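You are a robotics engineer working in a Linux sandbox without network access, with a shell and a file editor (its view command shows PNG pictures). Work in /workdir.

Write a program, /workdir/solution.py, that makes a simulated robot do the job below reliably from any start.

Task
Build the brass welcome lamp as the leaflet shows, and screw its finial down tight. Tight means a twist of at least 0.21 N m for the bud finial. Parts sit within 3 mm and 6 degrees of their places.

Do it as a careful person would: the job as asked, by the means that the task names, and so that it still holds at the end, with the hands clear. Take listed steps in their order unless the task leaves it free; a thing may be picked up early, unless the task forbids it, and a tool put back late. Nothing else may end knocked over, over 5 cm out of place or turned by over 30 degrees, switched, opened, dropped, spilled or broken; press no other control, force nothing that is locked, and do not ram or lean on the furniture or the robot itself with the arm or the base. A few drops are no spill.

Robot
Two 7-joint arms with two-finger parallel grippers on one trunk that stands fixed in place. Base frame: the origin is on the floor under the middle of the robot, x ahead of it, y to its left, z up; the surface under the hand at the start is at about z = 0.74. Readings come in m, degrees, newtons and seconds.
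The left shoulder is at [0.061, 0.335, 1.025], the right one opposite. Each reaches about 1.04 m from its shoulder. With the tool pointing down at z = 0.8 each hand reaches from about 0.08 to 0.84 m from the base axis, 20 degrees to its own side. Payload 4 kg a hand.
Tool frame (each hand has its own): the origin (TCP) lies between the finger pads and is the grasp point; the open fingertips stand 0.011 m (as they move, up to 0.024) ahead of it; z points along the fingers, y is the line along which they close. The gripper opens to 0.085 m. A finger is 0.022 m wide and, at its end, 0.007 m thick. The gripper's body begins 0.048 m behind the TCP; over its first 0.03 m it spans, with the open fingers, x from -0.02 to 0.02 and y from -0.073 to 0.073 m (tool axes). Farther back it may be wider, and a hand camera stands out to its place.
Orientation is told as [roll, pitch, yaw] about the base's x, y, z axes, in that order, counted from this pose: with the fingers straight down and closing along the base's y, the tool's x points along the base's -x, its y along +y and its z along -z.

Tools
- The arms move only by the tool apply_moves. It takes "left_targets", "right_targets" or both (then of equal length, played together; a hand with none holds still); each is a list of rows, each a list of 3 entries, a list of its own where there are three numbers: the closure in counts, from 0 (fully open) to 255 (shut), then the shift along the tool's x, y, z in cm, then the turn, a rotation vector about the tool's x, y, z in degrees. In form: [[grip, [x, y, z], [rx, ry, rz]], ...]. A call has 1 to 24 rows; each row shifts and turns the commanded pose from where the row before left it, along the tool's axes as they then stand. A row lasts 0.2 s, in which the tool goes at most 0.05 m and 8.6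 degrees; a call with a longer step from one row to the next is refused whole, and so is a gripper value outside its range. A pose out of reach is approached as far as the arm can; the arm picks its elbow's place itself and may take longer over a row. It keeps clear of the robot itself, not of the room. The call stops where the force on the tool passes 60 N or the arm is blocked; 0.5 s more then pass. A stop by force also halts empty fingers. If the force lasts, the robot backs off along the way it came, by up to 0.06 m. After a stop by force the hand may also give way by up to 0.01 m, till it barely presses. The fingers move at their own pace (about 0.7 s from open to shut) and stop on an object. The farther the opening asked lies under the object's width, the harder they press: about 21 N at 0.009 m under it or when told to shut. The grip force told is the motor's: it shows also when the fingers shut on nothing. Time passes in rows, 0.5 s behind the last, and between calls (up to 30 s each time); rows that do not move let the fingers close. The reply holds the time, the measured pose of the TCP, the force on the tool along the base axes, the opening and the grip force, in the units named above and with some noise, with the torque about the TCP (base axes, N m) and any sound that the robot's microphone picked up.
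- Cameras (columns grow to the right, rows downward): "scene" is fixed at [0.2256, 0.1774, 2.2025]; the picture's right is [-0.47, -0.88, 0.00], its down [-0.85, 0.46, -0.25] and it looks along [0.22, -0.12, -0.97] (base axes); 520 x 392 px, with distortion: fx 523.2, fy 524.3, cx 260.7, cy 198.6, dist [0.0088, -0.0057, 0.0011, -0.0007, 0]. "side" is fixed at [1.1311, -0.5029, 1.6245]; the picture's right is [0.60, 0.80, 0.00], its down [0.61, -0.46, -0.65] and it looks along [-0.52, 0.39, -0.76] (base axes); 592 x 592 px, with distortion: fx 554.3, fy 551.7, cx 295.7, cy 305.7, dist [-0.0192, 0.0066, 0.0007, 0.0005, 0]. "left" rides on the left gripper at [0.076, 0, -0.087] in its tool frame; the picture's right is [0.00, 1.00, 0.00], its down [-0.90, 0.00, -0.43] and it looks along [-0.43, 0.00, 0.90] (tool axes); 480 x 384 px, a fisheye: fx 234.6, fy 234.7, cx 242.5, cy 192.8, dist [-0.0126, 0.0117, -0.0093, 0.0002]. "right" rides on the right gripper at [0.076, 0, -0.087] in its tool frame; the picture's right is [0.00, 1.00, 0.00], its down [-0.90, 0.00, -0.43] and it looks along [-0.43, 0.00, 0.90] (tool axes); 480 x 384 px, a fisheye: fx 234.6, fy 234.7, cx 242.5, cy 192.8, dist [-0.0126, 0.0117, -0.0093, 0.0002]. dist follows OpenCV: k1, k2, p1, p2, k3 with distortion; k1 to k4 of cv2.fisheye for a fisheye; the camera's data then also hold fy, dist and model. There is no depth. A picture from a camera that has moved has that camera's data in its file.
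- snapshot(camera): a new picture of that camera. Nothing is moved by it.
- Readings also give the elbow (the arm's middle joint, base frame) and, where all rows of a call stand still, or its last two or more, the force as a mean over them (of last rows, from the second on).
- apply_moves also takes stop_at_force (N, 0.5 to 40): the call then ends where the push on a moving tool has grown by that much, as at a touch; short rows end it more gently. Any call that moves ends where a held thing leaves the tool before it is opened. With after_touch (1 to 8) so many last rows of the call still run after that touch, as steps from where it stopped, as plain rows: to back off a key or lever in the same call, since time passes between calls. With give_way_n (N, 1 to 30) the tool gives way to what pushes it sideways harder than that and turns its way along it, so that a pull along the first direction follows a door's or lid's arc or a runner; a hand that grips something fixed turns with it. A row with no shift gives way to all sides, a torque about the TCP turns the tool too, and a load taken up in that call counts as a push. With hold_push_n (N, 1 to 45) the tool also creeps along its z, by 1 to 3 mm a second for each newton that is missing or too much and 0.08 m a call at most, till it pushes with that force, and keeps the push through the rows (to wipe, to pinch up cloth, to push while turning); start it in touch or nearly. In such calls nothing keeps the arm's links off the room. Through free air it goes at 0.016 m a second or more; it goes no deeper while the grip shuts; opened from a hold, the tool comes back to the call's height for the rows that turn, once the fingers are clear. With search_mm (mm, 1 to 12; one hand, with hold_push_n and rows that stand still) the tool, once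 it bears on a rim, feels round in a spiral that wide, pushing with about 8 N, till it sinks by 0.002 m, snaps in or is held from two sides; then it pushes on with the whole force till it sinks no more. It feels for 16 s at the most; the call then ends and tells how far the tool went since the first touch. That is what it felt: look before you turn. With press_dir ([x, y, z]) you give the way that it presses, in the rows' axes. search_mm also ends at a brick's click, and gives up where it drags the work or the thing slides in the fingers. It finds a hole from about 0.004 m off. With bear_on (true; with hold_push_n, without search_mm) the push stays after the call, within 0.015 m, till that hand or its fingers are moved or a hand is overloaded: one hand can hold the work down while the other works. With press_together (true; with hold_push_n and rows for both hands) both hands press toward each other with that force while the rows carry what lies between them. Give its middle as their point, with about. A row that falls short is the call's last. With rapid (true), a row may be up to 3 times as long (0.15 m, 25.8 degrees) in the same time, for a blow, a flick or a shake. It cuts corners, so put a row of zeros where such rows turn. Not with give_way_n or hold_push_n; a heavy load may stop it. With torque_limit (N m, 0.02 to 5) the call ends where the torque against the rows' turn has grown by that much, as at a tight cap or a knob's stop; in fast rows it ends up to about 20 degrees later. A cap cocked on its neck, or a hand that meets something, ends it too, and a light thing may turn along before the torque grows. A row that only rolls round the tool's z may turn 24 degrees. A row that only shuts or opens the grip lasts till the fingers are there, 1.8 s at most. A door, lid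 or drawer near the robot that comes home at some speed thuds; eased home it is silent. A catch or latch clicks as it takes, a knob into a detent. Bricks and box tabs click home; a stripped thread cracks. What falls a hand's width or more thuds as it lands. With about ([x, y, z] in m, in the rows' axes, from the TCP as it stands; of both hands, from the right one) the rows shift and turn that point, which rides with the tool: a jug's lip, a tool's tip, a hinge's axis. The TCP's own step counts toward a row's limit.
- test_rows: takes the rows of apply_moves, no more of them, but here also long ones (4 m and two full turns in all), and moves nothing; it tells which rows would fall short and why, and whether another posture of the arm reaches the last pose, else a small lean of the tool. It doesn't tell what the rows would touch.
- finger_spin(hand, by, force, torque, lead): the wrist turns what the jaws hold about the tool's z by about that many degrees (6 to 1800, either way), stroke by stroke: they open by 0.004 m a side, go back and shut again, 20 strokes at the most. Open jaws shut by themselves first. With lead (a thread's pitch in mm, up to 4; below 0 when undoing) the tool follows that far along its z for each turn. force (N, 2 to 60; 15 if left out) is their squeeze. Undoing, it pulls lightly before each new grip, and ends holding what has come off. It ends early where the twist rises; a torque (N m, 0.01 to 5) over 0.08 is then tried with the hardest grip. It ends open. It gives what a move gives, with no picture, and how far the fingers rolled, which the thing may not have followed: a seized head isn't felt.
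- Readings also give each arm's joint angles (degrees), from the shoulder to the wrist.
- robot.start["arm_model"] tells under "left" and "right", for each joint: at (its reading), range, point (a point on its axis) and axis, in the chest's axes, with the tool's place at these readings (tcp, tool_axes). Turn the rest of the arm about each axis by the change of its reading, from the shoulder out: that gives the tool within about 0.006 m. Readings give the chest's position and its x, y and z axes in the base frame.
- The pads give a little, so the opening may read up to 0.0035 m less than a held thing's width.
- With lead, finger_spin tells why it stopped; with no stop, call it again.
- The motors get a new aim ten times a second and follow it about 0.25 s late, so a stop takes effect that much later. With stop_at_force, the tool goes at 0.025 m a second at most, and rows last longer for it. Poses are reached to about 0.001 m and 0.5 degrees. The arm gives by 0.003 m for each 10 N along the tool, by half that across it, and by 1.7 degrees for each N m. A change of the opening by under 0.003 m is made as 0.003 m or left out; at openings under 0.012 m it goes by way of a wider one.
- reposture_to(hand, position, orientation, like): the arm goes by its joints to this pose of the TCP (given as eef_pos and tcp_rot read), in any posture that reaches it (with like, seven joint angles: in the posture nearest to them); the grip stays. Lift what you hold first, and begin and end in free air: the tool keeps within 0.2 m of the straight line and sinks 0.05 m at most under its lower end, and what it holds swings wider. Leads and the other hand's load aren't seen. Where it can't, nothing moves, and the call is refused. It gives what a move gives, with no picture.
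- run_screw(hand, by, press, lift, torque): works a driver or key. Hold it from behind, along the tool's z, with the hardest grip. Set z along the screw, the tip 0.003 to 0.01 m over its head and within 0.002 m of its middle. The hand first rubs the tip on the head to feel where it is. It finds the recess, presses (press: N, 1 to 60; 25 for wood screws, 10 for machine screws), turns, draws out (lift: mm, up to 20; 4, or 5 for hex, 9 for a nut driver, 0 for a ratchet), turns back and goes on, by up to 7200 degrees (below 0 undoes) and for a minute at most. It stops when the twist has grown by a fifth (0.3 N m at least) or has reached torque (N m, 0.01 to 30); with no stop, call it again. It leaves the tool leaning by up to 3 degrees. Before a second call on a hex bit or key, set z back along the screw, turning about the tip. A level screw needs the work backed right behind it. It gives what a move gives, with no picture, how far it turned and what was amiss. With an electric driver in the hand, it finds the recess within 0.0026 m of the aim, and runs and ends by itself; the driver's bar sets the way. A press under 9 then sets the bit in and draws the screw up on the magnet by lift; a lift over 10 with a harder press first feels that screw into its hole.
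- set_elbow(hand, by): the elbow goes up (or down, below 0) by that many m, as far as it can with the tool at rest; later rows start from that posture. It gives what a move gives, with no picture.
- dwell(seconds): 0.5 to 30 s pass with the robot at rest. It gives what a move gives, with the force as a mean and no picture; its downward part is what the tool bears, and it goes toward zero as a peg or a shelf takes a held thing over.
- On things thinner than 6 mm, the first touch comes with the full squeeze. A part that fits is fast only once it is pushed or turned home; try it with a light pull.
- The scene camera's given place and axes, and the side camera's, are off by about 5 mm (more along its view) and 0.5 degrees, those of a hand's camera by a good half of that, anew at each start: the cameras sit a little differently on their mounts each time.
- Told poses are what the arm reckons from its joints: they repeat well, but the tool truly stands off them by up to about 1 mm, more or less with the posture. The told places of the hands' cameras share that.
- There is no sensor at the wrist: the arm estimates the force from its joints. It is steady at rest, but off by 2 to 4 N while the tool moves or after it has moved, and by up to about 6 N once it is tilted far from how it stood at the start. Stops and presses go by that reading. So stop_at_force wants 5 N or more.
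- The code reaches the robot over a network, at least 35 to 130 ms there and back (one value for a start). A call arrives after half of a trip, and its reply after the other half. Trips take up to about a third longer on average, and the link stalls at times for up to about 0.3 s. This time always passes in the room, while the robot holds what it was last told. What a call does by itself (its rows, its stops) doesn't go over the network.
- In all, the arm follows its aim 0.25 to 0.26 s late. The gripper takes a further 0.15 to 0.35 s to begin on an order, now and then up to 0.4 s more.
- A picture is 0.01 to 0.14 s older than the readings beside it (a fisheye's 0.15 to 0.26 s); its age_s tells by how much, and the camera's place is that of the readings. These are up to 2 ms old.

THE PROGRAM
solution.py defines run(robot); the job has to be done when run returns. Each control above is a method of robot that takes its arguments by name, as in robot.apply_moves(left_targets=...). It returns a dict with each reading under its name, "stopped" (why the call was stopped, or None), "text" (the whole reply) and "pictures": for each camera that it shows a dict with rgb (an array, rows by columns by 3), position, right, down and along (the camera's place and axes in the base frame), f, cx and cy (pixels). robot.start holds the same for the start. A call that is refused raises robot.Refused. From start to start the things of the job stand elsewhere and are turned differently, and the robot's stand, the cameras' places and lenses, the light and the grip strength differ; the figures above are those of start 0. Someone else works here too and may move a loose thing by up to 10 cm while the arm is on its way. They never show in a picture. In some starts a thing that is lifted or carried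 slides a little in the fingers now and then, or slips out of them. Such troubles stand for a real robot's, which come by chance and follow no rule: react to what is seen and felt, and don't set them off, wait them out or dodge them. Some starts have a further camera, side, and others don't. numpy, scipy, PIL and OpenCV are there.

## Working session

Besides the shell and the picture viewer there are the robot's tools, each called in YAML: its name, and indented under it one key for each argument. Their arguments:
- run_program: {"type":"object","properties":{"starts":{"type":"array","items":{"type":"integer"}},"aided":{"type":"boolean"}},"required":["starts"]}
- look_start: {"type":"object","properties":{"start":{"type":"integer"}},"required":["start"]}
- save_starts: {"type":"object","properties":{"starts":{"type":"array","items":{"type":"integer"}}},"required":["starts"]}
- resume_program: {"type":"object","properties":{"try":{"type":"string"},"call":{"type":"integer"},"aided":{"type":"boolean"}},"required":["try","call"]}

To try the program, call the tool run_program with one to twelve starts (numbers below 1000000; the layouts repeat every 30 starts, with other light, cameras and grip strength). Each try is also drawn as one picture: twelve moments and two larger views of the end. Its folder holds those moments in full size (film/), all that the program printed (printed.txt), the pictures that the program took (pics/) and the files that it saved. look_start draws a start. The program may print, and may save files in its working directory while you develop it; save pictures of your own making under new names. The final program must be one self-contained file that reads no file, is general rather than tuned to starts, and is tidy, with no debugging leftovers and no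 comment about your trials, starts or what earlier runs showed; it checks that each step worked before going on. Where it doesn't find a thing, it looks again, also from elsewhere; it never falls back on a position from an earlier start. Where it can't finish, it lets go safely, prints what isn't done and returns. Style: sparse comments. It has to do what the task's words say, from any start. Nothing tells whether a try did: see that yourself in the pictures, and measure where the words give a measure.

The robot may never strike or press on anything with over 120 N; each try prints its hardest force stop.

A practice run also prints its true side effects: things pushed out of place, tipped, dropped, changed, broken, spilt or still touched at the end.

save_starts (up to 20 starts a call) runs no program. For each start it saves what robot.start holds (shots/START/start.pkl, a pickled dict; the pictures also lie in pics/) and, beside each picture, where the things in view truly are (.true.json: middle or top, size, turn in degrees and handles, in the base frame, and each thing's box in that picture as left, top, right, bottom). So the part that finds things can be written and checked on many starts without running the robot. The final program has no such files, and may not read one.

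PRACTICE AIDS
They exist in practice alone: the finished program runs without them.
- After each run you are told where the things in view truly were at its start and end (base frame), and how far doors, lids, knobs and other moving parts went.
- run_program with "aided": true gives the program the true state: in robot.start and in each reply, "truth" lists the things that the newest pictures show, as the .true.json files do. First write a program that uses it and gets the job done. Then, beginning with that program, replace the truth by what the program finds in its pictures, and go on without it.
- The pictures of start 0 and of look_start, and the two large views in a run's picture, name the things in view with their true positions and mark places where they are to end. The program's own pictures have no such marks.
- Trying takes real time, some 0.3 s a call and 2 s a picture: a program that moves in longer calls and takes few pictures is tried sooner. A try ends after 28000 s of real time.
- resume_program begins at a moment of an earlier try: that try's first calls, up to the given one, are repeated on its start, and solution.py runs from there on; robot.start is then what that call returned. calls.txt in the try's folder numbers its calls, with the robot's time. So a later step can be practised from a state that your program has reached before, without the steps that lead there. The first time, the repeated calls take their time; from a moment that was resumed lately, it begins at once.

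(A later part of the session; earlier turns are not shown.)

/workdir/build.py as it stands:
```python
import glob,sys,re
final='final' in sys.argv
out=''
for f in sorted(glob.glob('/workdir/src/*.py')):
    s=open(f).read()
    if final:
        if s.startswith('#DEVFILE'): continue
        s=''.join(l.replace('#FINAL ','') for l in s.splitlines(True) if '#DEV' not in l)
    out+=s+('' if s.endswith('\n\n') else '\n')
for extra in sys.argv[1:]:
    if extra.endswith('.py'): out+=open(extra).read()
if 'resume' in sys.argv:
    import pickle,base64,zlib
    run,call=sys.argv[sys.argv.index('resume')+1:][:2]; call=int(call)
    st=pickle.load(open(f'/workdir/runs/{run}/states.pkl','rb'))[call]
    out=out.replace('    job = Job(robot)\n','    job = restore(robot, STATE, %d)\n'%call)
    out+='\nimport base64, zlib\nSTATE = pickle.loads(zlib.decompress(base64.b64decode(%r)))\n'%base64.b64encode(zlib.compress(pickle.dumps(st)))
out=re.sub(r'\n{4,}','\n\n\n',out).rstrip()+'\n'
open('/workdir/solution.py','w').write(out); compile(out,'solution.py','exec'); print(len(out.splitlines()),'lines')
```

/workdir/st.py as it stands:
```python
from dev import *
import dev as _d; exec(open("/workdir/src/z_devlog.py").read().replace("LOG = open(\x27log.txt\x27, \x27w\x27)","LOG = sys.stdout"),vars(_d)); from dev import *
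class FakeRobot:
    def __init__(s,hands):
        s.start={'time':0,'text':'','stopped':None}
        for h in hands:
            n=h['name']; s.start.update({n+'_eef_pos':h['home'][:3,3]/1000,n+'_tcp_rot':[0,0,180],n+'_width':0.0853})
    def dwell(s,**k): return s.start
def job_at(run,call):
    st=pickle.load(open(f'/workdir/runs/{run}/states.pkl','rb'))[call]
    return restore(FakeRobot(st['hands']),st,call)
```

run_program:
  starts: [106,107,108,109,110,111,112,113,114,115,116,117]

```text
start 106: the program ran to its end; ended at 1994 s after 1327 calls; force stops 0; side effects: none; picture: runs/052_start106/film.png
truly, at the start (base frame, m): lamp foot middle [0.601, -0.045, 0.858], turned -104.0 degrees; bell sleeve middle [0.46, 0.216, 0.758], turned -90.0 degrees; large drip dish middle [0.654, 0.135, 0.749], turned -91.0 degrees; ball sleeve middle [0.488, 0.081, 0.76], turned -85.0 degrees; arm hub middle [0.482, 0.39, 0.752], turned 77.0 degrees; lamp arm middle [0.506, -0.289, 0.765], turned 57.0 degrees; oil cup middle [0.404, 0.061, 0.753], turned 27.0 degrees; lamp arm middle [0.414, -0.148, 0.75], turned 84.0 degrees; oil cup middle [0.712, -0.527, 0.753], turned -155.0 degrees; lamp arm middle [0.469, -0.083, 0.75], turned -77.0 degrees; oil cup middle [0.736, -0.133, 0.753], turned -51.0 degrees; lamp arm middle [0.518, -0.54, 0.75], turned 145.0 degrees; oil cup middle [0.609, -0.425, 0.753], turned 60.0 degrees; lamp arm middle [0.384, -0.383, 0.75], turned 42.0 degrees; oil cup middle [0.663, -0.277, 0.753], turned 160.0 degrees; lamp arm middle [0.617, -0.522, 0.75], turned -148.0 degrees
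truly, at the end (base frame, m): lamp foot middle [0.568, -0.041, 0.858], turned -100.0 degrees; bell sleeve middle [0.568, -0.041, 0.785], turned -103.0 degrees; large drip dish middle [0.567, -0.041, 0.812], turned -93.0 degrees; ball sleeve middle [0.568, -0.04, 0.841], turned -70.0 degrees; arm hub middle [0.568, -0.041, 0.873], turned -150.0 degrees; lamp arm middle [0.568, 0.019, 0.883], turned 90.0 degrees; oil cup middle [0.492, 0.004, 0.906], turned -17.0 degrees; lamp arm middle [0.517, -0.071, 0.883], turned -150.0 degrees; oil cup middle [0.568, 0.048, 0.906], turned -147.0 degrees; lamp arm middle [0.619, -0.011, 0.883], turned 31.0 degrees; oil cup middle [0.645, 0.004, 0.906], turned -50.0 degrees; lamp arm middle [0.517, -0.011, 0.883], turned 150.0 degrees; oil cup middle [0.491, -0.086, 0.906], turned 72.0 degrees; lamp arm middle [0.568, -0.1, 0.883], turned -90.0 degrees; oil cup middle [0.568, -0.13, 0.906], turned -140.0 degrees; lamp arm middle [0.62, -0.07, 0.883], turned -30.0 degrees
Looking again: the bell sleeve has moved
Looking again: the left hand lost what it held
The lamp is built and its finial is tight.

start 107: the program ran to its end; ended at 1973 s after 1256 calls; force stops 0; side effects: none; picture: runs/052_start107/film.png
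truly, at the start (base frame, m): lamp foot middle [0.63, 0.03, 0.858], turned -90.0 degrees; bell sleeve middle [0.51, 0.012, 0.758], turned 101.0 degrees; large drip dish middle [0.696, 0.227, 0.749], turned -99.0 degrees; ball sleeve middle [0.506, 0.196, 0.76], turned 162.0 degrees; arm hub middle [0.577, 0.415, 0.752], turned -93.0 degrees; lamp arm middle [0.456, -0.062, 0.75], turned -175.0 degrees; oil cup middle [0.574, 0.197, 0.753], turned -165.0 degrees; lamp arm middle [0.702, -0.165, 0.75], turned -175.0 degrees; oil cup middle [0.445, -0.158, 0.753], turned 7.0 degrees; lamp arm middle [0.565, -0.092, 0.75], turned -114.0 degrees; oil cup middle [0.623, -0.47, 0.753], turned 2.0 degrees; lamp arm middle [0.685, -0.364, 0.75], turned -71.0 degrees; oil cup middle [0.773, 0.093, 0.753], turned -37.0 degrees; lamp arm middle [0.468, -0.426, 0.75], turned -128.0 degrees; oil cup middle [0.682, -0.086, 0.753], turned 83.0 degrees; lamp arm middle [0.581, -0.174, 0.76], turned 175.0 degrees
truly, at the end (base frame, m): lamp foot middle [0.572, 0.039, 0.858], turned -96.0 degrees; bell sleeve middle [0.572, 0.039, 0.785], turned 107.0 degrees; large drip dish middle [0.572, 0.039, 0.812], turned -113.0 degrees; ball sleeve middle [0.572, 0.039, 0.841], turned 162.0 degrees; arm hub middle [0.572, 0.039, 0.873], turned -149.0 degrees; lamp arm middle [0.624, 0.011, 0.883], turned -29.0 degrees; oil cup middle [0.648, 0.083, 0.906], turned -134.0 degrees; lamp arm middle [0.52, 0.068, 0.883], turned 151.0 degrees; oil cup middle [0.65, -0.003, 0.906], turned -52.0 degrees; lamp arm middle [0.623, 0.068, 0.883], turned 30.0 degrees; oil cup middle [0.495, -0.006, 0.906], turned 17.0 degrees; lamp arm middle [0.57, 0.098, 0.883], turned 91.0 degrees; oil cup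 middle [0.57, 0.128, 0.906], turned -37.0 degrees; lamp arm middle [0.573, -0.02, 0.883], turned -89.0 degrees; oil cup middle [0.573, -0.049, 0.906], turned 76.0 degrees; lamp arm middle [0.521, 0.009, 0.883], turned -149.0 degrees
Looking again: the left hand lost what it held
The lamp is built and its finial is tight.

start 108: the program ran to its end; ended at 2298 s after 1518 calls; force stops 0; side effects: none; picture: runs/052_start108/film.png
truly, at the start (base frame, m): lamp foot middle [0.579, 0.104, 0.858], turned -85.0 degrees; bell sleeve middle [0.426, 0.102, 0.758], turned 68.0 degrees; large drip dish middle [0.688, 0.284, 0.749], turned 174.0 degrees; ball sleeve middle [0.447, 0.285, 0.76], turned 159.0 degrees; arm hub middle [0.399, 0.389, 0.752], turned -67.0 degrees; lamp arm middle [0.639, -0.098, 0.75], turned -147.0 degrees; oil cup middle [0.707, -0.182, 0.753], turned -166.0 degrees; lamp arm middle [0.854, -0.287, 0.75], turned -15.0 degrees; oil cup middle [0.432, -0.04, 0.753], turned -99.0 degrees; lamp arm middle [0.368, -0.121, 0.75], turned 20.0 degrees; oil cup middle [0.662, -0.249, 0.753], turned 82.0 degrees; lamp arm middle [0.469, -0.429, 0.75], turned 172.0 degrees; oil cup middle [0.587, -0.272, 0.753], turned 99.0 degrees; lamp arm middle [0.725, -0.078, 0.75], turned 49.0 degrees; oil cup middle [0.641, -0.014, 0.753], turned 105.0 degrees; lamp arm middle [0.405, -0.215, 0.75], turned -108.0 degrees
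truly, at the end (base frame, m): lamp foot middle [0.525, 0.096, 0.858], turned -89.0 degrees; bell sleeve middle [0.526, 0.096, 0.785], turned 7.0 degrees; large drip dish middle [0.526, 0.096, 0.812], turned 165.0 degrees; ball sleeve middle [0.526, 0.096, 0.841], turned -178.0 degrees; arm hub middle [0.525, 0.096, 0.873], turned 45.0 degrees; lamp arm middle [0.483, 0.054, 0.883], turned -135.0 degrees; oil cup middle [0.548, 0.011, 0.906], turned -105.0 degrees; lamp arm middle [0.567, 0.139, 0.883], turned 45.0 degrees; oil cup middle [0.611, 0.072, 0.906], turned -148.0 degrees; lamp arm middle [0.468, 0.111, 0.883], turned 165.0 degrees; oil cup middle [0.44, 0.119, 0.906], turned 88.0 degrees; lamp arm middle [0.51, 0.153, 0.883], turned 104.0 degrees; oil cup middle [0.462, 0.034, 0.906], turned 115.0 degrees; lamp arm middle [0.541, 0.039, 0.883], turned -75.0 degrees; oil cup middle [0.588, 0.159, 0.906], turned 76.0 degrees; lamp arm middle [0.583, 0.081, 0.883], turned -16.0 degrees
Looking again: the left hand lost what it held
Looking again: the finial cannot be set down as it is held
Looking again: the right hand lost what it held
The lamp is built and its finial is tight.

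start 109: the program ran to its end; ended at 1935 s after 1313 calls; force stops 0; side effects: none; picture: runs/052_start109/film.png
truly, at the start (base frame, m): lamp foot middle [0.655, 0.11, 0.858], turned -10.0 degrees; bell sleeve middle [0.448, 0.181, 0.758], turned -53.0 degrees; large drip dish middle [0.701, 0.304, 0.749], turned -128.0 degrees; ball sleeve middle [0.407, 0.052, 0.76], turned -68.0 degrees; arm hub middle [0.533, 0.517, 0.752], turned 142.0 degrees; lamp arm middle [0.513, 0.159, 0.75], turned 96.0 degrees; oil cup middle [0.732, -0.056, 0.753], turned 85.0 degrees; lamp arm middle [0.569, -0.454, 0.754], turned -104.0 degrees; oil cup middle [0.51, -0.014, 0.753], turned 126.0 degrees; lamp arm middle [0.642, -0.006, 0.75], turned 164.0 degrees; oil cup middle [0.611, -0.096, 0.753], turned -5.0 degrees; lamp arm middle [0.468, -0.248, 0.748], turned -61.0 degrees; oil cup middle [0.801, -0.314, 0.753], turned -160.0 degrees; lamp arm middle [0.696, -0.36, 0.75], turned 156.0 degrees; oil cup middle [0.469, -0.373, 0.753], turned 8.0 degrees; lamp arm middle [0.745, -0.151, 0.75], turned 58.0 degrees
truly, at the end (base frame, m): lamp foot middle [0.53, 0.083, 0.858], turned -17.0 degrees; bell sleeve middle [0.53, 0.082, 0.785], turned -25.0 degrees; large drip dish middle [0.53, 0.082, 0.812], turned -150.0 degrees; ball sleeve middle [0.53, 0.083, 0.841], turned -82.0 degrees; arm hub middle [0.53, 0.083, 0.873], turned 70.0 degrees; lamp arm middle [0.569, 0.037, 0.883], turned -50.0 degrees; oil cup middle [0.56, 0.166, 0.906], turned 50.0 degrees; lamp arm middle [0.51, 0.027, 0.883], turned -110.0 degrees; oil cup middle [0.618, 0.098, 0.906], turned 121.0 degrees; lamp arm middle [0.589, 0.093, 0.883], turned 10.0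 degrees; oil cup middle [0.588, 0.016, 0.906], turned -56.0 degrees; lamp arm middle [0.472, 0.073, 0.883], turned -170.0 degrees; oil cup middle [0.443, 0.068, 0.906], turned -163.0 degrees; lamp arm middle [0.492, 0.128, 0.883], turned 130.0 degrees; oil cup middle [0.474, 0.151, 0.906], turned 169.0 degrees; lamp arm middle [0.55, 0.138, 0.883], turned 70.0 degrees
The lamp is built and its finial is tight.

start 110: the program ran to its end; ended at 2736 s after 1797 calls; force stops 0; side effects: none; picture: runs/052_start110/film.png
truly, at the start (base frame, m): lamp foot middle [0.526, 0.055, 0.858], turned 176.0 degrees; bell sleeve middle [0.362, 0.174, 0.758], turned -94.0 degrees; large drip dish middle [0.611, 0.265, 0.749], turned 84.0 degrees; ball sleeve middle [0.358, 0.028, 0.76], turned 119.0 degrees; arm hub middle [0.451, 0.417, 0.752], turned -14.0 degrees; lamp arm middle [0.56, -0.309, 0.75], turned 87.0 degrees; oil cup middle [0.605, -0.216, 0.753], turned -147.0 degrees; lamp arm middle [0.443, -0.2, 0.765], turned 0.0 degrees; oil cup middle [0.437, -0.454, 0.753], turned 65.0 degrees; lamp arm middle [0.618, -0.087, 0.75], turned 77.0 degrees; oil cup middle [0.692, -0.08, 0.753], turned 14.0 degrees; lamp arm middle [0.326, -0.08, 0.75], turned 167.0 degrees; oil cup middle [0.673, 0.071, 0.753], turned 15.0 degrees; lamp arm middle [0.323, -0.16, 0.75], turned 81.0 degrees; oil cup middle [0.515, -0.089, 0.753], turned -107.0 degrees; lamp arm middle [0.466, -0.374, 0.76], turned -175.0 degrees
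truly, at the end (base frame, m): lamp foot middle [0.526, 0.055, 0.858], turned 176.0 degrees; bell sleeve middle [0.527, 0.055, 0.785], turned -46.0 degrees; large drip dish middle [0.527, 0.055, 0.812], turned 45.0 degrees; ball sleeve middle [0.526, 0.055, 0.841], turned 104.0 degrees; arm hub middle [0.526, 0.055, 0.873], turned -92.0 degrees; lamp arm middle [0.577, 0.024, 0.883], turned -32.0 degrees; oil cup middle [0.448, 0.014, 0.906], turned -130.0 degrees; lamp arm middle [0.524, -0.004, 0.883], turned -93.0 degrees; oil cup middle [0.451, 0.103, 0.906], turned 127.0 degrees; lamp arm middle [0.476, 0.086, 0.883], turned 148.0 degrees; oil cup middle [0.605, 0.096, 0.906], turned 6.0 degrees; lamp arm middle [0.474, 0.028, 0.883], turned -153.0 degrees; oil cup middle [0.523, -0.033, 0.906], turned -63.0 degrees; lamp arm middle [0.528, 0.114, 0.883], turned 88.0 degrees; oil cup middle [0.53, 0.143, 0.906], turned 103.0 degrees; lamp arm middle [0.579, 0.082, 0.883], turned 28.0 degrees
Looking again: the large dish is not where it was expected
Looking again: the left hand lost what it held
Looking again: the left hand lost what it held
Looking again: the right hand lost what it held
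Looking again: the right hand lost what it held
Looking again: the oil cup is not where it was expected
Looking again: the left hand lost what it held
The lamp is built and its finial is tight.

start 111: the program ran to its end; ended at 1867 s after 1275 calls; force stops 0; side effects: none; picture: runs/052_start111/film.png
truly, at the start (base frame, m): lamp foot middle [0.509, 0.045, 0.858], turned -3.0 degrees; bell sleeve middle [0.543, 0.533, 0.758], turned -31.0 degrees; large drip dish middle [0.687, 0.218, 0.749], turned -158.0 degrees; ball sleeve middle [0.502, 0.171, 0.76], turned 29.0 degrees; arm hub middle [0.481, 0.291, 0.752], turned -131.0 degrees; lamp arm middle [0.591, -0.144, 0.75], turned -173.0 degrees; oil cup middle [0.587, -0.252, 0.753], turned -20.0 degrees; lamp arm middle [0.631, -0.048, 0.75], turned 70.0 degrees; oil cup middle [0.736, -0.273, 0.753], turned -135.0 degrees; lamp arm middle [0.831, -0.299, 0.75], turned 27.0 degrees; oil cup middle [0.582, -0.346, 0.753], turned -152.0 degrees; lamp arm middle [0.373, -0.174, 0.75], turned -143.0 degrees; oil cup middle [0.693, -0.167, 0.753], turned -25.0 degrees; lamp arm middle [0.463, -0.222, 0.763], turned 145.0 degrees; oil cup middle [0.707, -0.029, 0.753], turned -16.0 degrees; lamp arm middle [0.351, -0.051, 0.75], turned -62.0 degrees
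truly, at the end (base frame, m): lamp foot middle [0.509, 0.045, 0.858], turned -3.0 degrees; bell sleeve middle [0.51, 0.046, 0.785], turned -102.0 degrees; large drip dish middle [0.509, 0.046, 0.812], turned 180.0 degrees; ball sleeve middle [0.51, 0.044, 0.841], turned 40.0 degrees; arm hub middle [0.51, 0.046, 0.873], turned -104.0 degrees; lamp arm middle [0.495, -0.011, 0.883], turned -104.0 degrees; oil cup middle [0.531, 0.132, 0.906], turned -34.0 degrees; lamp arm middle [0.524, 0.103, 0.883], turned 76.0 degrees; oil cup middle [0.424, 0.021, 0.906], turned -161.0 degrees; lamp arm middle [0.566, 0.062, 0.883], turned 16.0 degrees; oil cup middle [0.595, 0.071, 0.906], turned -135.0 degrees; lamp arm middle [0.453, 0.029, 0.883], turned -164.0 degrees; oil cup middle [0.575, -0.015, 0.906], turned -52.0 degrees; lamp arm middle [0.553, 0.005, 0.883], turned -43.0 degrees; oil cup middle [0.446, 0.107, 0.906], turned -38.0 degrees; lamp arm middle [0.467, 0.087, 0.883], turned 136.0 degrees
Looking again: the right hand lost what it held
Looking again: the arm cannot be set down as it is held
The lamp is built and its finial is tight.

start 112: the program ran to its end; ended at 2556 s after 1801 calls; force stops 0; side effects: none; picture: runs/052_start112/film.png
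truly, at the start (base frame, m): lamp foot middle [0.63, 0.08, 0.858], turned -90.0 degrees; bell sleeve middle [0.456, 0.274, 0.758], turned -22.0 degrees; large drip dish middle [0.669, 0.275, 0.749], turned 88.0 degrees; ball sleeve middle [0.523, -0.044, 0.76], turned -62.0 degrees; arm hub middle [0.573, 0.535, 0.752], turned -133.0 degrees; lamp arm middle [0.424, -0.064, 0.75], turned 32.0 degrees; oil cup middle [0.515, 0.105, 0.753], turned 158.0 degrees; lamp arm middle [0.508, 0.187, 0.75], turned -179.0 degrees; oil cup middle [0.826, -0.278, 0.753], turned 87.0 degrees; lamp arm middle [0.685, -0.268, 0.75], turned 172.0 degrees; oil cup middle [0.628, -0.187, 0.753], turned -4.0 degrees; lamp arm middle [0.744, -0.057, 0.75], turned 35.0 degrees; oil cup middle [0.71, -0.214, 0.753], turned 104.0 degrees; lamp arm middle [0.437, -0.238, 0.75], turned 125.0 degrees; oil cup middle [0.772, 0.061, 0.753], turned -120.0 degrees; lamp arm middle [0.714, -0.146, 0.75], turned 153.0 degrees
truly, at the end (base frame, m): lamp foot middle [0.53, 0.08, 0.858], turned -95.0 degrees; bell sleeve middle [0.531, 0.08, 0.785], turned 0.0 degrees; large drip dish middle [0.531, 0.081, 0.812], turned 80.0 degrees; ball sleeve middle [0.531, 0.08, 0.841], turned -73.0 degrees; arm hub middle [0.531, 0.08, 0.873], turned -151.0 degrees; lamp arm middle [0.582, 0.108, 0.883], turned 29.0 degrees; oil cup middle [0.608, 0.123, 0.906], turned 158.0 degrees; lamp arm middle [0.582, 0.05, 0.883], turned -31.0 degrees; oil cup middle [0.607, 0.035, 0.906], turned 53.0 degrees; lamp arm middle [0.48, 0.11, 0.883], turned 149.0 degrees; oil cup middle [0.532, 0.168, 0.906], turned -34.0 degrees; lamp arm middle [0.53, 0.02, 0.883], turned -90.0 degrees; oil cup middle [0.453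, 0.037, 0.906], turned 88.0 degrees; lamp arm middle [0.479, 0.051, 0.883], turned -151.0 degrees; oil cup middle [0.53, -0.009, 0.906], turned 22.0 degrees; lamp arm middle [0.531, 0.139, 0.883], turned 89.0 degrees
Looking again: the left hand lost what it held
Looking again: the oil cup has moved
Looking again: the right hand lost what it held
Looking again: the right hand lost what it held
Looking again: the left hand lost what it held
Looking again: the right hand lost what it held
The lamp is built and its finial is tight.

start 113: the program ran to its end; ended at 1925 s after 1268 calls; force stops 0; side effects: none; picture: runs/052_start113/film.png
truly, at the start (base frame, m): lamp foot middle [0.602, 0.097, 0.858], turned -91.0 degrees; bell sleeve middle [0.595, 0.537, 0.758], turned 176.0 degrees; large drip dish middle [0.595, 0.303, 0.749], turned -164.0 degrees; ball sleeve middle [0.74, 0.065, 0.76], turned -10.0 degrees; arm hub middle [0.428, 0.389, 0.752], turned 173.0 degrees; lamp arm middle [0.385, -0.039, 0.75], turned -95.0 degrees; oil cup middle [0.648, -0.101, 0.753], turned 95.0 degrees; lamp arm middle [0.538, -0.047, 0.75], turned 102.0 degrees; oil cup middle [0.736, -0.047, 0.753], turned 112.0 degrees; lamp arm middle [0.628, -0.28, 0.75], turned -121.0 degrees; oil cup middle [0.769, -0.342, 0.753], turned -115.0 degrees; lamp arm middle [0.577, -0.361, 0.75], turned 169.0 degrees; oil cup middle [0.666, -0.025, 0.753], turned -148.0 degrees; lamp arm middle [0.47, -0.402, 0.75], turned 94.0 degrees; oil cup middle [0.612, -0.186, 0.753], turned 119.0 degrees; lamp arm middle [0.657, -0.392, 0.75], turned -97.0 degrees
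truly, at the end (base frame, m): lamp foot middle [0.539, 0.069, 0.858], turned -103.0 degrees; bell sleeve middle [0.54, 0.069, 0.785], turned 116.0 degrees; large drip dish middle [0.539, 0.069, 0.812], turned -164.0 degrees; ball sleeve middle [0.539, 0.068, 0.841], turned -24.0 degrees; arm hub middle [0.539, 0.068, 0.873], turned -68.0 degrees; lamp arm middle [0.562, 0.014, 0.883], turned -66.0 degrees; oil cup middle [0.594, 0.137, 0.906], turned 13.0 degrees; lamp arm middle [0.598, 0.061, 0.883], turned -8.0 degrees; oil cup middle [0.574, -0.012, 0.906], turned 140.0 degrees; lamp arm middle [0.481, 0.077, 0.883], turned 172.0 degrees; oil cup middle [0.485, -0.001, 0.906], turned -77.0 degrees; lamp arm middle [0.576, 0.115, 0.883], turned 52.0 degrees; oil cup middle [0.627, 0.057, 0.906], turned -141.0 degrees; lamp arm middle [0.517, 0.123, 0.883], turned 113.0 degrees; oil cup middle [0.505, 0.151, 0.906], turned 112.0 degrees; lamp arm middle [0.503, 0.022, 0.883], turned -128.0 degrees
Looking again: the left hand lost what it held
The lamp is built and its finial is tight.

start 114: the program ran to its end; ended at 1866 s after 1251 calls; force stops 0; side effects: none; picture: runs/052_start114/film.png
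truly, at the start (base frame, m): lamp foot middle [0.472, 0.051, 0.858], turned 172.0 degrees; bell sleeve middle [0.691, -0.009, 0.758], turned 98.0 degrees; large drip dish middle [0.64, 0.137, 0.749], turned 4.0 degrees; ball sleeve middle [0.348, 0.039, 0.76], turned -118.0 degrees; arm hub middle [0.371, 0.195, 0.752], turned -3.0 degrees; lamp arm middle [0.527, -0.39, 0.75], turned -62.0 degrees; oil cup middle [0.593, 0.001, 0.753], turned 94.0 degrees; lamp arm middle [0.552, -0.228, 0.75], turned 23.0 degrees; oil cup middle [0.7, -0.264, 0.753], turned 6.0 degrees; lamp arm middle [0.371, -0.096, 0.75], turned -119.0 degrees; oil cup middle [0.699, -0.336, 0.753], turned -80.0 degrees; lamp arm middle [0.469, -0.113, 0.75], turned 44.0 degrees; oil cup middle [0.656, -0.146, 0.753], turned 2.0 degrees; lamp arm middle [0.339, -0.339, 0.75], turned -90.0 degrees; oil cup middle [0.393, -0.475, 0.753], turned 96.0 degrees; lamp arm middle [0.576, -0.529, 0.75], turned 15.0 degrees
truly, at the end (base frame, m): lamp foot middle [0.472, 0.051, 0.858], turned 172.0 degrees; bell sleeve middle [0.472, 0.05, 0.785], turned 79.0 degrees; large drip dish middle [0.471, 0.052, 0.812], turned 0.0 degrees; ball sleeve middle [0.472, 0.052, 0.841], turned -134.0 degrees; arm hub middle [0.472, 0.051, 0.873], turned 30.0 degrees; lamp arm middle [0.523, 0.08, 0.883], turned 30.0 degrees; oil cup middle [0.471, -0.038, 0.906], turned 84.0 degrees; lamp arm middle [0.471, -0.009, 0.883], turned -90.0 degrees; oil cup middle [0.549, 0.007, 0.906], turned 0.0 degrees; lamp arm middle [0.471, 0.11, 0.883], turned 90.0 degrees; oil cup middle [0.472, 0.139, 0.906], turned -18.0 degrees; lamp arm middle [0.421, 0.02, 0.883], turned -150.0 degrees; oil cup middle [0.395, 0.095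, 0.906], turned -13.0 degrees; lamp arm middle [0.523, 0.021, 0.883], turned -30.0 degrees; oil cup middle [0.396, 0.005, 0.906], turned -51.0 degrees; lamp arm middle [0.42, 0.08, 0.883], turned 150.0 degrees
Looking again: the left hand lost what it held
The lamp is built and its finial is tight.

start 115: the program ran to its end; ended at 1945 s after 1332 calls; force stops 0; side effects: none; picture: runs/052_start115/film.png
truly, at the start (base frame, m): lamp foot middle [0.577, 0.075, 0.858], turned -93.0 degrees; bell sleeve middle [0.76, 0.29, 0.758], turned 127.0 degrees; large drip dish middle [0.595, 0.238, 0.749], turned 173.0 degrees; ball sleeve middle [0.445, 0.032, 0.76], turned 157.0 degrees; arm hub middle [0.547, 0.41, 0.752], turned 65.0 degrees; lamp arm middle [0.384, -0.175, 0.75], turned 146.0 degrees; oil cup middle [0.584, -0.072, 0.753], turned 146.0 degrees; lamp arm middle [0.672, -0.434, 0.75], turned 61.0 degrees; oil cup middle [0.7, -0.173, 0.753], turned -41.0 degrees; lamp arm middle [0.724, 0.086, 0.75], turned -4.0 degrees; oil cup middle [0.471, -0.394, 0.753], turned 77.0 degrees; lamp arm middle [0.772, -0.287, 0.75], turned 142.0 degrees; oil cup middle [0.694, -0.023, 0.753], turned -100.0 degrees; lamp arm middle [0.398, -0.405, 0.75], turned -148.0 degrees; oil cup middle [0.578, -0.414, 0.753], turned 76.0 degrees; lamp arm middle [0.422, -0.039, 0.75], turned 177.0 degrees
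truly, at the end (base frame, m): lamp foot middle [0.525, 0.081, 0.858], turned -94.0 degrees; bell sleeve middle [0.526, 0.081, 0.785], turned 93.0 degrees; large drip dish middle [0.526, 0.08, 0.812], turned 175.0 degrees; ball sleeve middle [0.525, 0.08, 0.841], turned 168.0 degrees; arm hub middle [0.524, 0.081, 0.873], turned 13.0 degrees; lamp arm middle [0.542, 0.137, 0.883], turned 72.0 degrees; oil cup middle [0.438, 0.061, 0.906], turned -141.0 degrees; lamp arm middle [0.582, 0.093, 0.883], turned 12.0 degrees; oil cup middle [0.465, 0.146, 0.906], turned -89.0 degrees; lamp arm middle [0.467, 0.067, 0.883], turned -167.0 degrees; oil cup middle [0.585, 0.017, 0.906], turned 13.0 degrees; lamp arm middle [0.565, 0.038, 0.883], turned -47.0 degrees; oil cup middle [0.611, 0.099, 0.906], turned -113.0 degrees; lamp arm middle [0.507, 0.024, 0.883], turned -108.0 degrees; oil cup middle [0.498, -0.003, 0.906], turned 133.0 degrees; lamp arm middle [0.485, 0.124, 0.883], turned 133.0 degrees
Looking again: the right hand lost what it held
Looking again: the oil cup has moved
The lamp is built and its finial is tight.

start 116: the program ran to its end; ended at 1839 s after 1260 calls; force stops 0; side effects: none; picture: runs/052_start116/film.png
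truly, at the start (base frame, m): lamp foot middle [0.68, -0.02, 0.858], turned -90.0 degrees; bell sleeve middle [0.638, 0.108, 0.758], turned -133.0 degrees; large drip dish middle [0.776, 0.176, 0.749], turned 20.0 degrees; ball sleeve middle [0.639, 0.208, 0.76], turned -72.0 degrees; arm hub middle [0.596, 0.381, 0.752], turned -165.0 degrees; lamp arm middle [0.527, -0.538, 0.75], turned 33.0 degrees; oil cup middle [0.837, -0.127, 0.753], turned -137.0 degrees; lamp arm middle [0.466, -0.317, 0.75], turned -55.0 degrees; oil cup middle [0.774, -0.298, 0.753], turned 96.0 degrees; lamp arm middle [0.711, -0.141, 0.75], turned -112.0 degrees; oil cup middle [0.649, -0.135, 0.753], turned -123.0 degrees; lamp arm middle [0.84, -0.43, 0.75], turned 12.0 degrees; oil cup middle [0.488, -0.073, 0.753], turned 173.0 degrees; lamp arm middle [0.701, -0.478, 0.75], turned 7.0 degrees; oil cup middle [0.471, -0.232, 0.753], turned -66.0 degrees; lamp arm middle [0.583, -0.122, 0.75], turned 87.0 degrees
truly, at the end (base frame, m): lamp foot middle [0.537, 0.037, 0.858], turned -86.0 degrees; bell sleeve middle [0.537, 0.036, 0.785], turned -145.0 degrees; large drip dish middle [0.537, 0.036, 0.812], turned -8.0 degrees; ball sleeve middle [0.537, 0.037, 0.841], turned -72.0 degrees; arm hub middle [0.537, 0.036, 0.873], turned -171.0 degrees; lamp arm middle [0.595, 0.046, 0.883], turned 9.0 degrees; oil cup middle [0.624, 0.051, 0.906], turned -171.0 degrees; lamp arm middle [0.574, -0.009, 0.883], turned -50.0 degrees; oil cup middle [0.45, 0.022, 0.906], turned 119.0 degrees; lamp arm middle [0.558, 0.091, 0.883], turned 69.0 degrees; oil cup middle [0.505, -0.047, 0.906], turned -100.0 degrees; lamp arm middle [0.516, -0.019, 0.883], turned -111.0 degrees; oil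 cup middle [0.593, -0.032, 0.906], turned 170.0 degrees; lamp arm middle [0.478, 0.027, 0.883], turned -171.0 degrees; oil cup middle [0.569, 0.118, 0.906], turned -42.0 degrees; lamp arm middle [0.499, 0.082, 0.883], turned 129.0 degrees
The lamp is built and its finial is tight.

start 117: the program ran to its end; ended at 2231 s after 1456 calls; force stops 0; side effects: none; picture: runs/052_start117/film.png
truly, at the start (base frame, m): lamp foot middle [0.63, 0.056, 0.858], turned -82.0 degrees; bell sleeve middle [0.413, 0.251, 0.758], turned -156.0 degrees; large drip dish middle [0.627, 0.266, 0.749], turned -93.0 degrees; ball sleeve middle [0.504, 0.259, 0.76], turned -17.0 degrees; arm hub middle [0.56, 0.447, 0.752], turned -164.0 degrees; lamp arm middle [0.672, -0.204, 0.75], turned -178.0 degrees; oil cup middle [0.407, -0.002, 0.753], turned 161.0 degrees; lamp arm middle [0.434, -0.293, 0.75], turned 103.0 degrees; oil cup middle [0.688, -0.095, 0.753], turned 119.0 degrees; lamp arm middle [0.584, -0.442, 0.75], turned -122.0 degrees; oil cup middle [0.681, -0.35, 0.753], turned -159.0 degrees; lamp arm middle [0.44, -0.408, 0.75], turned -173.0 degrees; oil cup middle [0.757, -0.362, 0.753], turned 78.0 degrees; lamp arm middle [0.487, -0.362, 0.76], turned -5.0 degrees; oil cup middle [0.775, 0.009, 0.753], turned -156.0 degrees; lamp arm middle [0.771, -0.206, 0.75], turned 105.0 degrees
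truly, at the end (base frame, m): lamp foot middle [0.585, 0.015, 0.858], turned -83.0 degrees; bell sleeve middle [0.585, 0.015, 0.785], turned -111.0 degrees; large drip dish middle [0.586, 0.015, 0.812], turned -105.0 degrees; ball sleeve middle [0.585, 0.015, 0.841], turned -5.0 degrees; arm hub middle [0.585, 0.015, 0.873], turned 134.0 degrees; lamp arm middle [0.528, 0.0, 0.883], turned -166.0 degrees; oil cup middle [0.609, 0.1, 0.906], turned 131.0 degrees; lamp arm middle [0.601, 0.072, 0.883], turned 75.0 degrees; oil cup middle [0.562, -0.07, 0.906], turned 140.0 degrees; lamp arm middle [0.627, -0.027, 0.883], turned -45.0 degrees; oil cup middle [0.499, -0.007, 0.906], turned -159.0 degrees; lamp arm middle [0.545, 0.058, 0.883], turned 133.0 degrees; oil cup middle [0.524, 0.079, 0.906], turned -109.0 degrees; lamp arm middle [0.57, -0.043, 0.883], turned -105.0 degrees; oil cup middle [0.671, 0.035, 0.906], turned 174.0 degrees; lamp arm middle [0.643, 0.028, 0.883], turned 13.0 degrees
Looking again: the arm cannot be set down as it is held
Looking again: the right hand lost what it held
The lamp is built and its finial is tight.
```

```bash
cd /workdir; python3 fin.py 052 2>&1 | grep -v RESUMED; grep -h -E '^TIGHT' runs/052_start*/log.txt; grep -h -E '^RESEATED' runs/052_start*/log.txt; python3 - <<'EOF'
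import glob,re,collections
for b in ('040','047','052'):
    cnt=collections.defaultdict(list); after=[]
    for f in sorted(glob.glob(f'/workdir/runs/{b}_start*/log.txt')):
        n=0; shape=None; L=[l for l in open(f) if not l.startswith(' .')]
        for i,l in enumerate(L):
            if l.startswith('ADD'):
                if n: cnt[shape].append(n)
                shape=re.match(r'ADD ([a-z ]+) \[',l).group(1); n=0
            if l.startswith('peck'): n+=1
            if b=='052' and n and l.startswith('fit') and 'check_hold' in l: after.append((shape,float(re.search(r'score (\S+)',l).group(1))))
            if b=='052' and n and l.startswith('SLID'): print(f[-18:-8],l.strip())
        if n: cnt[shape].append(n)
    print(b,{k:dict(collections.Counter(v)) for k,v in cnt.items()})
    if after:
        d=collections.defaultdict(list)
        for s,v in after: d[s].append(v)
        print({k:(len(v),min(v),sorted(v)[len(v)//2]) for k,v in d.items()})
EOF
```

```text
052_start106 21 hub cap 0.67 dz -0.8; small dish 0.78 dz -0.0; angle -0.5; finial 0.62 dz -0.3
052_start107 21 hub cap 0.64 dz -1.0; small dish 0.72 dz -0.4; angle 0.2; finial 0.64 dz -1.0
052_start108 21 hub cap 0.70 dz -0.3; small dish 0.75 dz -0.9; angle -0.4; finial 0.62 dz -1.2
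052_start109 21 hub cap 0.68 dz 0.2; small dish 0.71 dz 0.0; angle -0.1; finial 0.75 dz -0.7
052_start110 21 hub cap 0.65 dz -0.8; small dish 0.70 dz -0.1; angle 0.3; finial 0.55 dz -0.6
052_start111 21 hub cap 0.72 dz -0.1; small dish 0.75 dz -0.1; angle 0.3; finial 0.48 dz -0.1
052_start112 21 hub cap 0.63 dz 0.5; small dish 0.73 dz -0.5; angle -0.7; finial 0.69 dz -0.8
052_start113 21 hub cap 0.64 dz -0.2; small dish 0.76 dz -0.3; angle 0.1; finial 0.67 dz -0.3
052_start114 21 hub cap 0.69 dz 0.5; small dish 0.77 dz -0.3; angle -0.0; finial 0.66 dz -0.0
052_start115 21 hub cap 0.70 dz -0.4; small dish 0.73 dz -0.3; angle -0.2; finial 0.58 dz -0.6
052_start116 21 hub cap 0.68 dz -0.3; small dish 0.76 dz -0.3; angle -0.5; finial 0.62 dz -0.4
052_start117 21 hub cap 0.69 dz -1.1; small dish 0.72 dz -0.0; angle 0.7; finial 0.65 dz -0.4
TIGHT True -0.06768592394325879
TIGHT True -0.7868771001143386
TIGHT True -1.1347533952853155
TIGHT True -0.6741673026710941
TIGHT True -0.8014046760106339
TIGHT True -0.1576297928910435
TIGHT True -0.7026256408323661
TIGHT True -0.3066942977955023
TIGHT True -0.33136861476396007
TIGHT True -0.8382917769263258
TIGHT True -0.26960291130342284
TIGHT True -1.1303557707859682
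RESEATED small dish [ 1.  -0.1 -0.6  0.1 -0.2 -0.7]
040 {'bell sleeve': {1: 12}, 'large dish': {1: 12}, 'ball sleeve': {1: 12}, 'hub': {1: 11, 3: 1}, 'arm': {1: 49, 2: 17, 6: 2, 5: 2, 3: 2}, 'hub cap': {1: 11}, 'spool sleeve': {1: 11}, 'small dish': {1: 11}, 'finial': {1: 11}, 'oil cup': {1: 66}}
047 {'bell sleeve': {1: 12}, 'large dish': {1: 12, 11: 2}, 'ball sleeve': {1: 12}, 'hub': {1: 12}, 'arm': {2: 25, 1: 45, 6: 2}, 'hub cap': {1: 10, 3: 2}, 'spool sleeve': {1: 12}, 'small dish': {1: 12}, 'finial': {1: 12}, 'oil cup': {1: 72}}
2_start108 SLID finial 0.62 0.74 [-0.6 -0.   1.5 -0.1  2.2  0.1]
2_start110 SLID arm 0.16 0.38 [0.2 0.8 1.6 0.2 2.2 1.5]
2_start110 SLID arm 0.46 0.56 [-0.2 -1.1 -0.7 -0.   2.  -2.4]
2_start110 SLID oil cup 0.62 0.80 [ 1.8 -0.  -2.   0.3  0.8  0.3]
2_start111 SLID arm 0.75 0.87 [ 1.2  0.  -1.7 -0.2  2.3 -0.2]
2_start114 SLID finial 0.17 0.77 [ 1.2 -0.6  0.4  0.   9.8  0. ]
2_start117 SLID hub cap 0.18 0.59 [ 1.4 -0.1  2.1 -0.3 16.3 -0.9]
052 {'bell sleeve': {1: 12}, 'large dish': {1: 12}, 'ball sleeve': {1: 12}, 'hub': {1: 11, 3: 1}, 'arm': {1: 54, 2: 15, 3: 1, 4: 1, 6: 1}, 'hub cap': {1: 9, 3: 2, 7: 1}, 'spool sleeve': {1: 12}, 'small dish': {1: 12}, 'finial': {1: 12}, 'oil cup': {1: 72}}
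{'arm': (189, 0.16, 0.74), 'small dish': (63, 0.17, 0.77), 'oil cup': (6, 0.62, 0.73), 'hub cap': (30, 0.18, 0.67), 'hub': (6, 0.59, 0.79)}
```

```bash
cd /workdir && for s in 106 107 108 109 110 111 112 113 114 115 116 117; do n=$(grep -v '^ \.' runs/052_start$s/log.txt | awk '/ADD hub cap/{f=1} /STEP spool/{f=0} f' | grep -c '^peck'); echo -n "$s:$n "; done; echo; grep -v '^ \.' runs/052_start117/log.txt | awk '/ADD hub cap/{f=1} /STEP spool/{f=0} f' | cut -c1-150 | grep -v -E 'grasp|confirm'
```

```text
106:1 107:1 108:1 109:1 110:1 111:1 112:3 113:1 114:3 115:1 116:1 117:7 
ADD hub cap [448.3 437.9 747.2] left [63.  73.   0.3] cost 0.58 way [0. 0. 1.]
fit 193 check_hold hub cap score 0.59 at [12.  -0.1 20.2] moved [ 0.4 -0.5  0.3 -0.4  0.2  0.3] doubt [0.21, 0.37, 0.24]
fit 194 check_hold hub cap score 0.56 at [12.9  0.  21.6] moved [ 1.4 -0.4  1.7 -1.4  3.1  0.9] doubt [0.65, 0.38, 1.05]
fit 195 check_hold hub cap score 0.67 at [12.2 -0.3 20.3] moved [ 0.2 -0.1  0.2 -0.6 -0.2  0.4] doubt [0.2, 0.37, 0.24]
fit 196 aim large dish score 0.86 at [585.8  14.6 803.1] moved [ 0.2 -0.   0.1 -0.  -0.  -0.1] doubt [0.21, 0.31, 0.27]
fit 197 aim foot score 0.66 at [585.1  14.6 739.9] moved [ 0.5 -0.2  0.  -0.  -0.   0. ] doubt [0.2, 0.45, 0.27]
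fit 198 check_hold hub cap score 0.73 at [12.2 -0.3 20.4] moved [ 0.  -0.   0.1 -1.2  0.   0.8] doubt [0.15, 0.21, 0.22]
fit 199 check_hold hub cap score 0.59 at [12.4 -0.2 22.8] moved [ 0.2  0.   2.5 -1.3  2.7  0.8] doubt [0.46, 0.23, 0.75]
fit 200 check_hold hub cap score 0.75 at [12.2 -0.2 20.5] moved [-0.   0.   0.1 -0.4 -0.   0.3] doubt [0.15, 0.21, 0.22]
peck -0.2 0 off line [-0.6 -0.3  1.7]
fit 201 check_hold hub cap score 0.74 at [12.2 -0.2 20.5] moved [ 0.  0.  0. -0.  0.  0.] doubt [0.19, 0.35, 0.24]
fit 202 check_hold hub cap score 0.58 at [12.8 -0.3 21.9] moved [ 0.6 -0.   1.5  0.3  2.7 -0.4] doubt [0.65, 0.39, 1.07]
fit 203 check_hold hub cap score 0.74 at [12.2 -0.2 20.5] moved [ 0.  0.  0. -0. -0.  0.] doubt [0.19, 0.35, 0.24]
peck -1.1 0 off line [-0.2  0.1  1.9]
fit 204 check_hold hub cap score 0.77 at [12.2 -0.2 20.5] moved [-0.   0.   0.  -0.1  0.   0.1] doubt [0.19, 0.35, 0.24]
fit 205 check_hold hub cap score 0.57 at [12.7 -0.5 21.9] moved [ 0.5 -0.3  1.4  0.4  2.5 -0.4] doubt [0.68, 0.4, 1.1]
fit 206 check_hold hub cap score 0.76 at [12.2 -0.2 20.6] moved [-0.   0.   0.  -0.1 -0.   0. ] doubt [0.19, 0.35, 0.24]
peck 0.8 0 off line [ 0.  -0.1 -0.5]
fit 207 check_hold hub cap score 0.18 at [12.2 -0.2 20.6] moved [ 0.  -0.   0.   0.  -0.2 -0. ] doubt [0.33, 0.53, 0.3]
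fit 208 check_hold hub cap score 0.59 at [15.1 -0.4 21.4] moved [ 2.9 -0.2  0.9 -0.3 16.1 -0.9] doubt [0.83, 0.55, 1.22]
SLID hub cap 0.18 0.59 [ 1.4 -0.1  2.1 -0.3 16.3 -0.9]
fit 209 check_hold hub cap score 0.61 at [15.2 -0.5 21.4] moved [ 0.  -0.1  0.   0.   0.  -0. ] doubt [0.23, 0.5, 0.25]
peck 0 1 off line [-0.4 -0.1 -0.3]
fit 210 check_hold hub cap score 0.67 at [15.1  0.1 21.4] moved [-0.   0.6  0.   0.1 -0.1 -0.1] doubt [0.23, 0.4, 0.25]
fit 211 check_hold hub cap score 0.66 at [15.8  0.  21.9] moved [ 0.6  0.5  0.5  0.4  1.5 -0.6] doubt [0.68, 0.42, 1.0]
fit 212 check_hold hub cap score 0.67 at [15.1  0.1 21.4] moved [-0.   0.1  0.   0.1 -0.1 -0.1] doubt [0.23, 0.4, 0.25]
peck 0 -1 off line [ 0.4  2.3 -2.9]
fit 213 check_hold hub cap score 0.64 at [15.1  0.1 21.4] moved [-0.  -0.  -0.1  0.1  0.4 -0.2] doubt [0.24, 0.41, 0.25]
fit 214 check_hold hub cap score 0.66 at [15.   0.2 21.8] moved [-0.   0.1  0.4 -0.1  0.7  0.1] doubt [0.65, 0.39, 0.97]
fit 215 check_hold hub cap score 0.63 at [15.   0.  21.4] moved [-0.1 -0.1 -0.   0.1 -0.  -0.2] doubt [0.25, 0.43, 0.26]
peck -2 0 off line [ 0.1  0.7 -0.2]
fit 216 check_hold hub cap score 0.64 at [14.6 -0.  21.2] moved [-0.5 -0.1 -0.2  0.2 -0.9 -0.1] doubt [0.26, 0.42, 0.26]
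fit 217 check_hold hub cap score 0.64 at [15.5  0.1 22. ] moved [ 0.5  0.1  0.6 -0.3  1.5  0.3] doubt [0.68, 0.41, 0.99]
fit 218 check_hold hub cap score 0.73 at [14.2  0.1 21.1] moved [-0.3  0.2 -0.1 -0.1 -0.7  0.2] doubt [0.22, 0.36, 0.24]
peck 1.8 0 off line [-0.3  0.7 -7.6]
seated 0.5068206592328579
fit 219 add hub cap score 0.71 at [584.6  14.9 887.1] moved [-0.5  0.3  0.2 -0.6  0.3  0. ] doubt [0.3, 0.59, 0.42]
PLACED hub cap [-0.5  0.3  0.2 -0.6  0.3  0. ]
```

```bash
cd /workdir && python3 build.py final && python3 -m py_compile solution.py && (grep -n -E 'DEV|FINAL|CALLS|note\(|note_|\bsys\b|pickle|open\(|truth|traceback' solution.py; awk 'length>120' solution.py | wc -l; python3 -m pyflakes solution.py 2>&1 | head; head -24 solution.py; grep -c '^\s*# ' solution.py; grep -n '^\s*# [^-]' solution.py); mkdir -p v/final2 && cp solution.py v/final2/ && diff v/final1/solution.py solution.py | wc -l
```

```text
2167 lines
0
python3.13: No module named pyflakes
"""Builds the brass welcome lamp. Lengths are in mm, angles in degrees, poses are 4x4 matrices."""
import collections
import contextlib
import copy
import functools
import itertools
import math

import cv2
import numpy as np
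from scipy import ndimage
from scipy.linalg import block_diag
from scipy.spatial import cKDTree
from scipy.spatial.transform import Rotation

TABLE = 740.0
X, Y, Z = np.eye(3)


# ---------------------------------------------------------------- geometry

def shift(*offset):
    pose = np.eye(4)
    pose[:3, 3] = np.ravel(offset)
18
2053:            # The grip itself may have turned the part.
88
```

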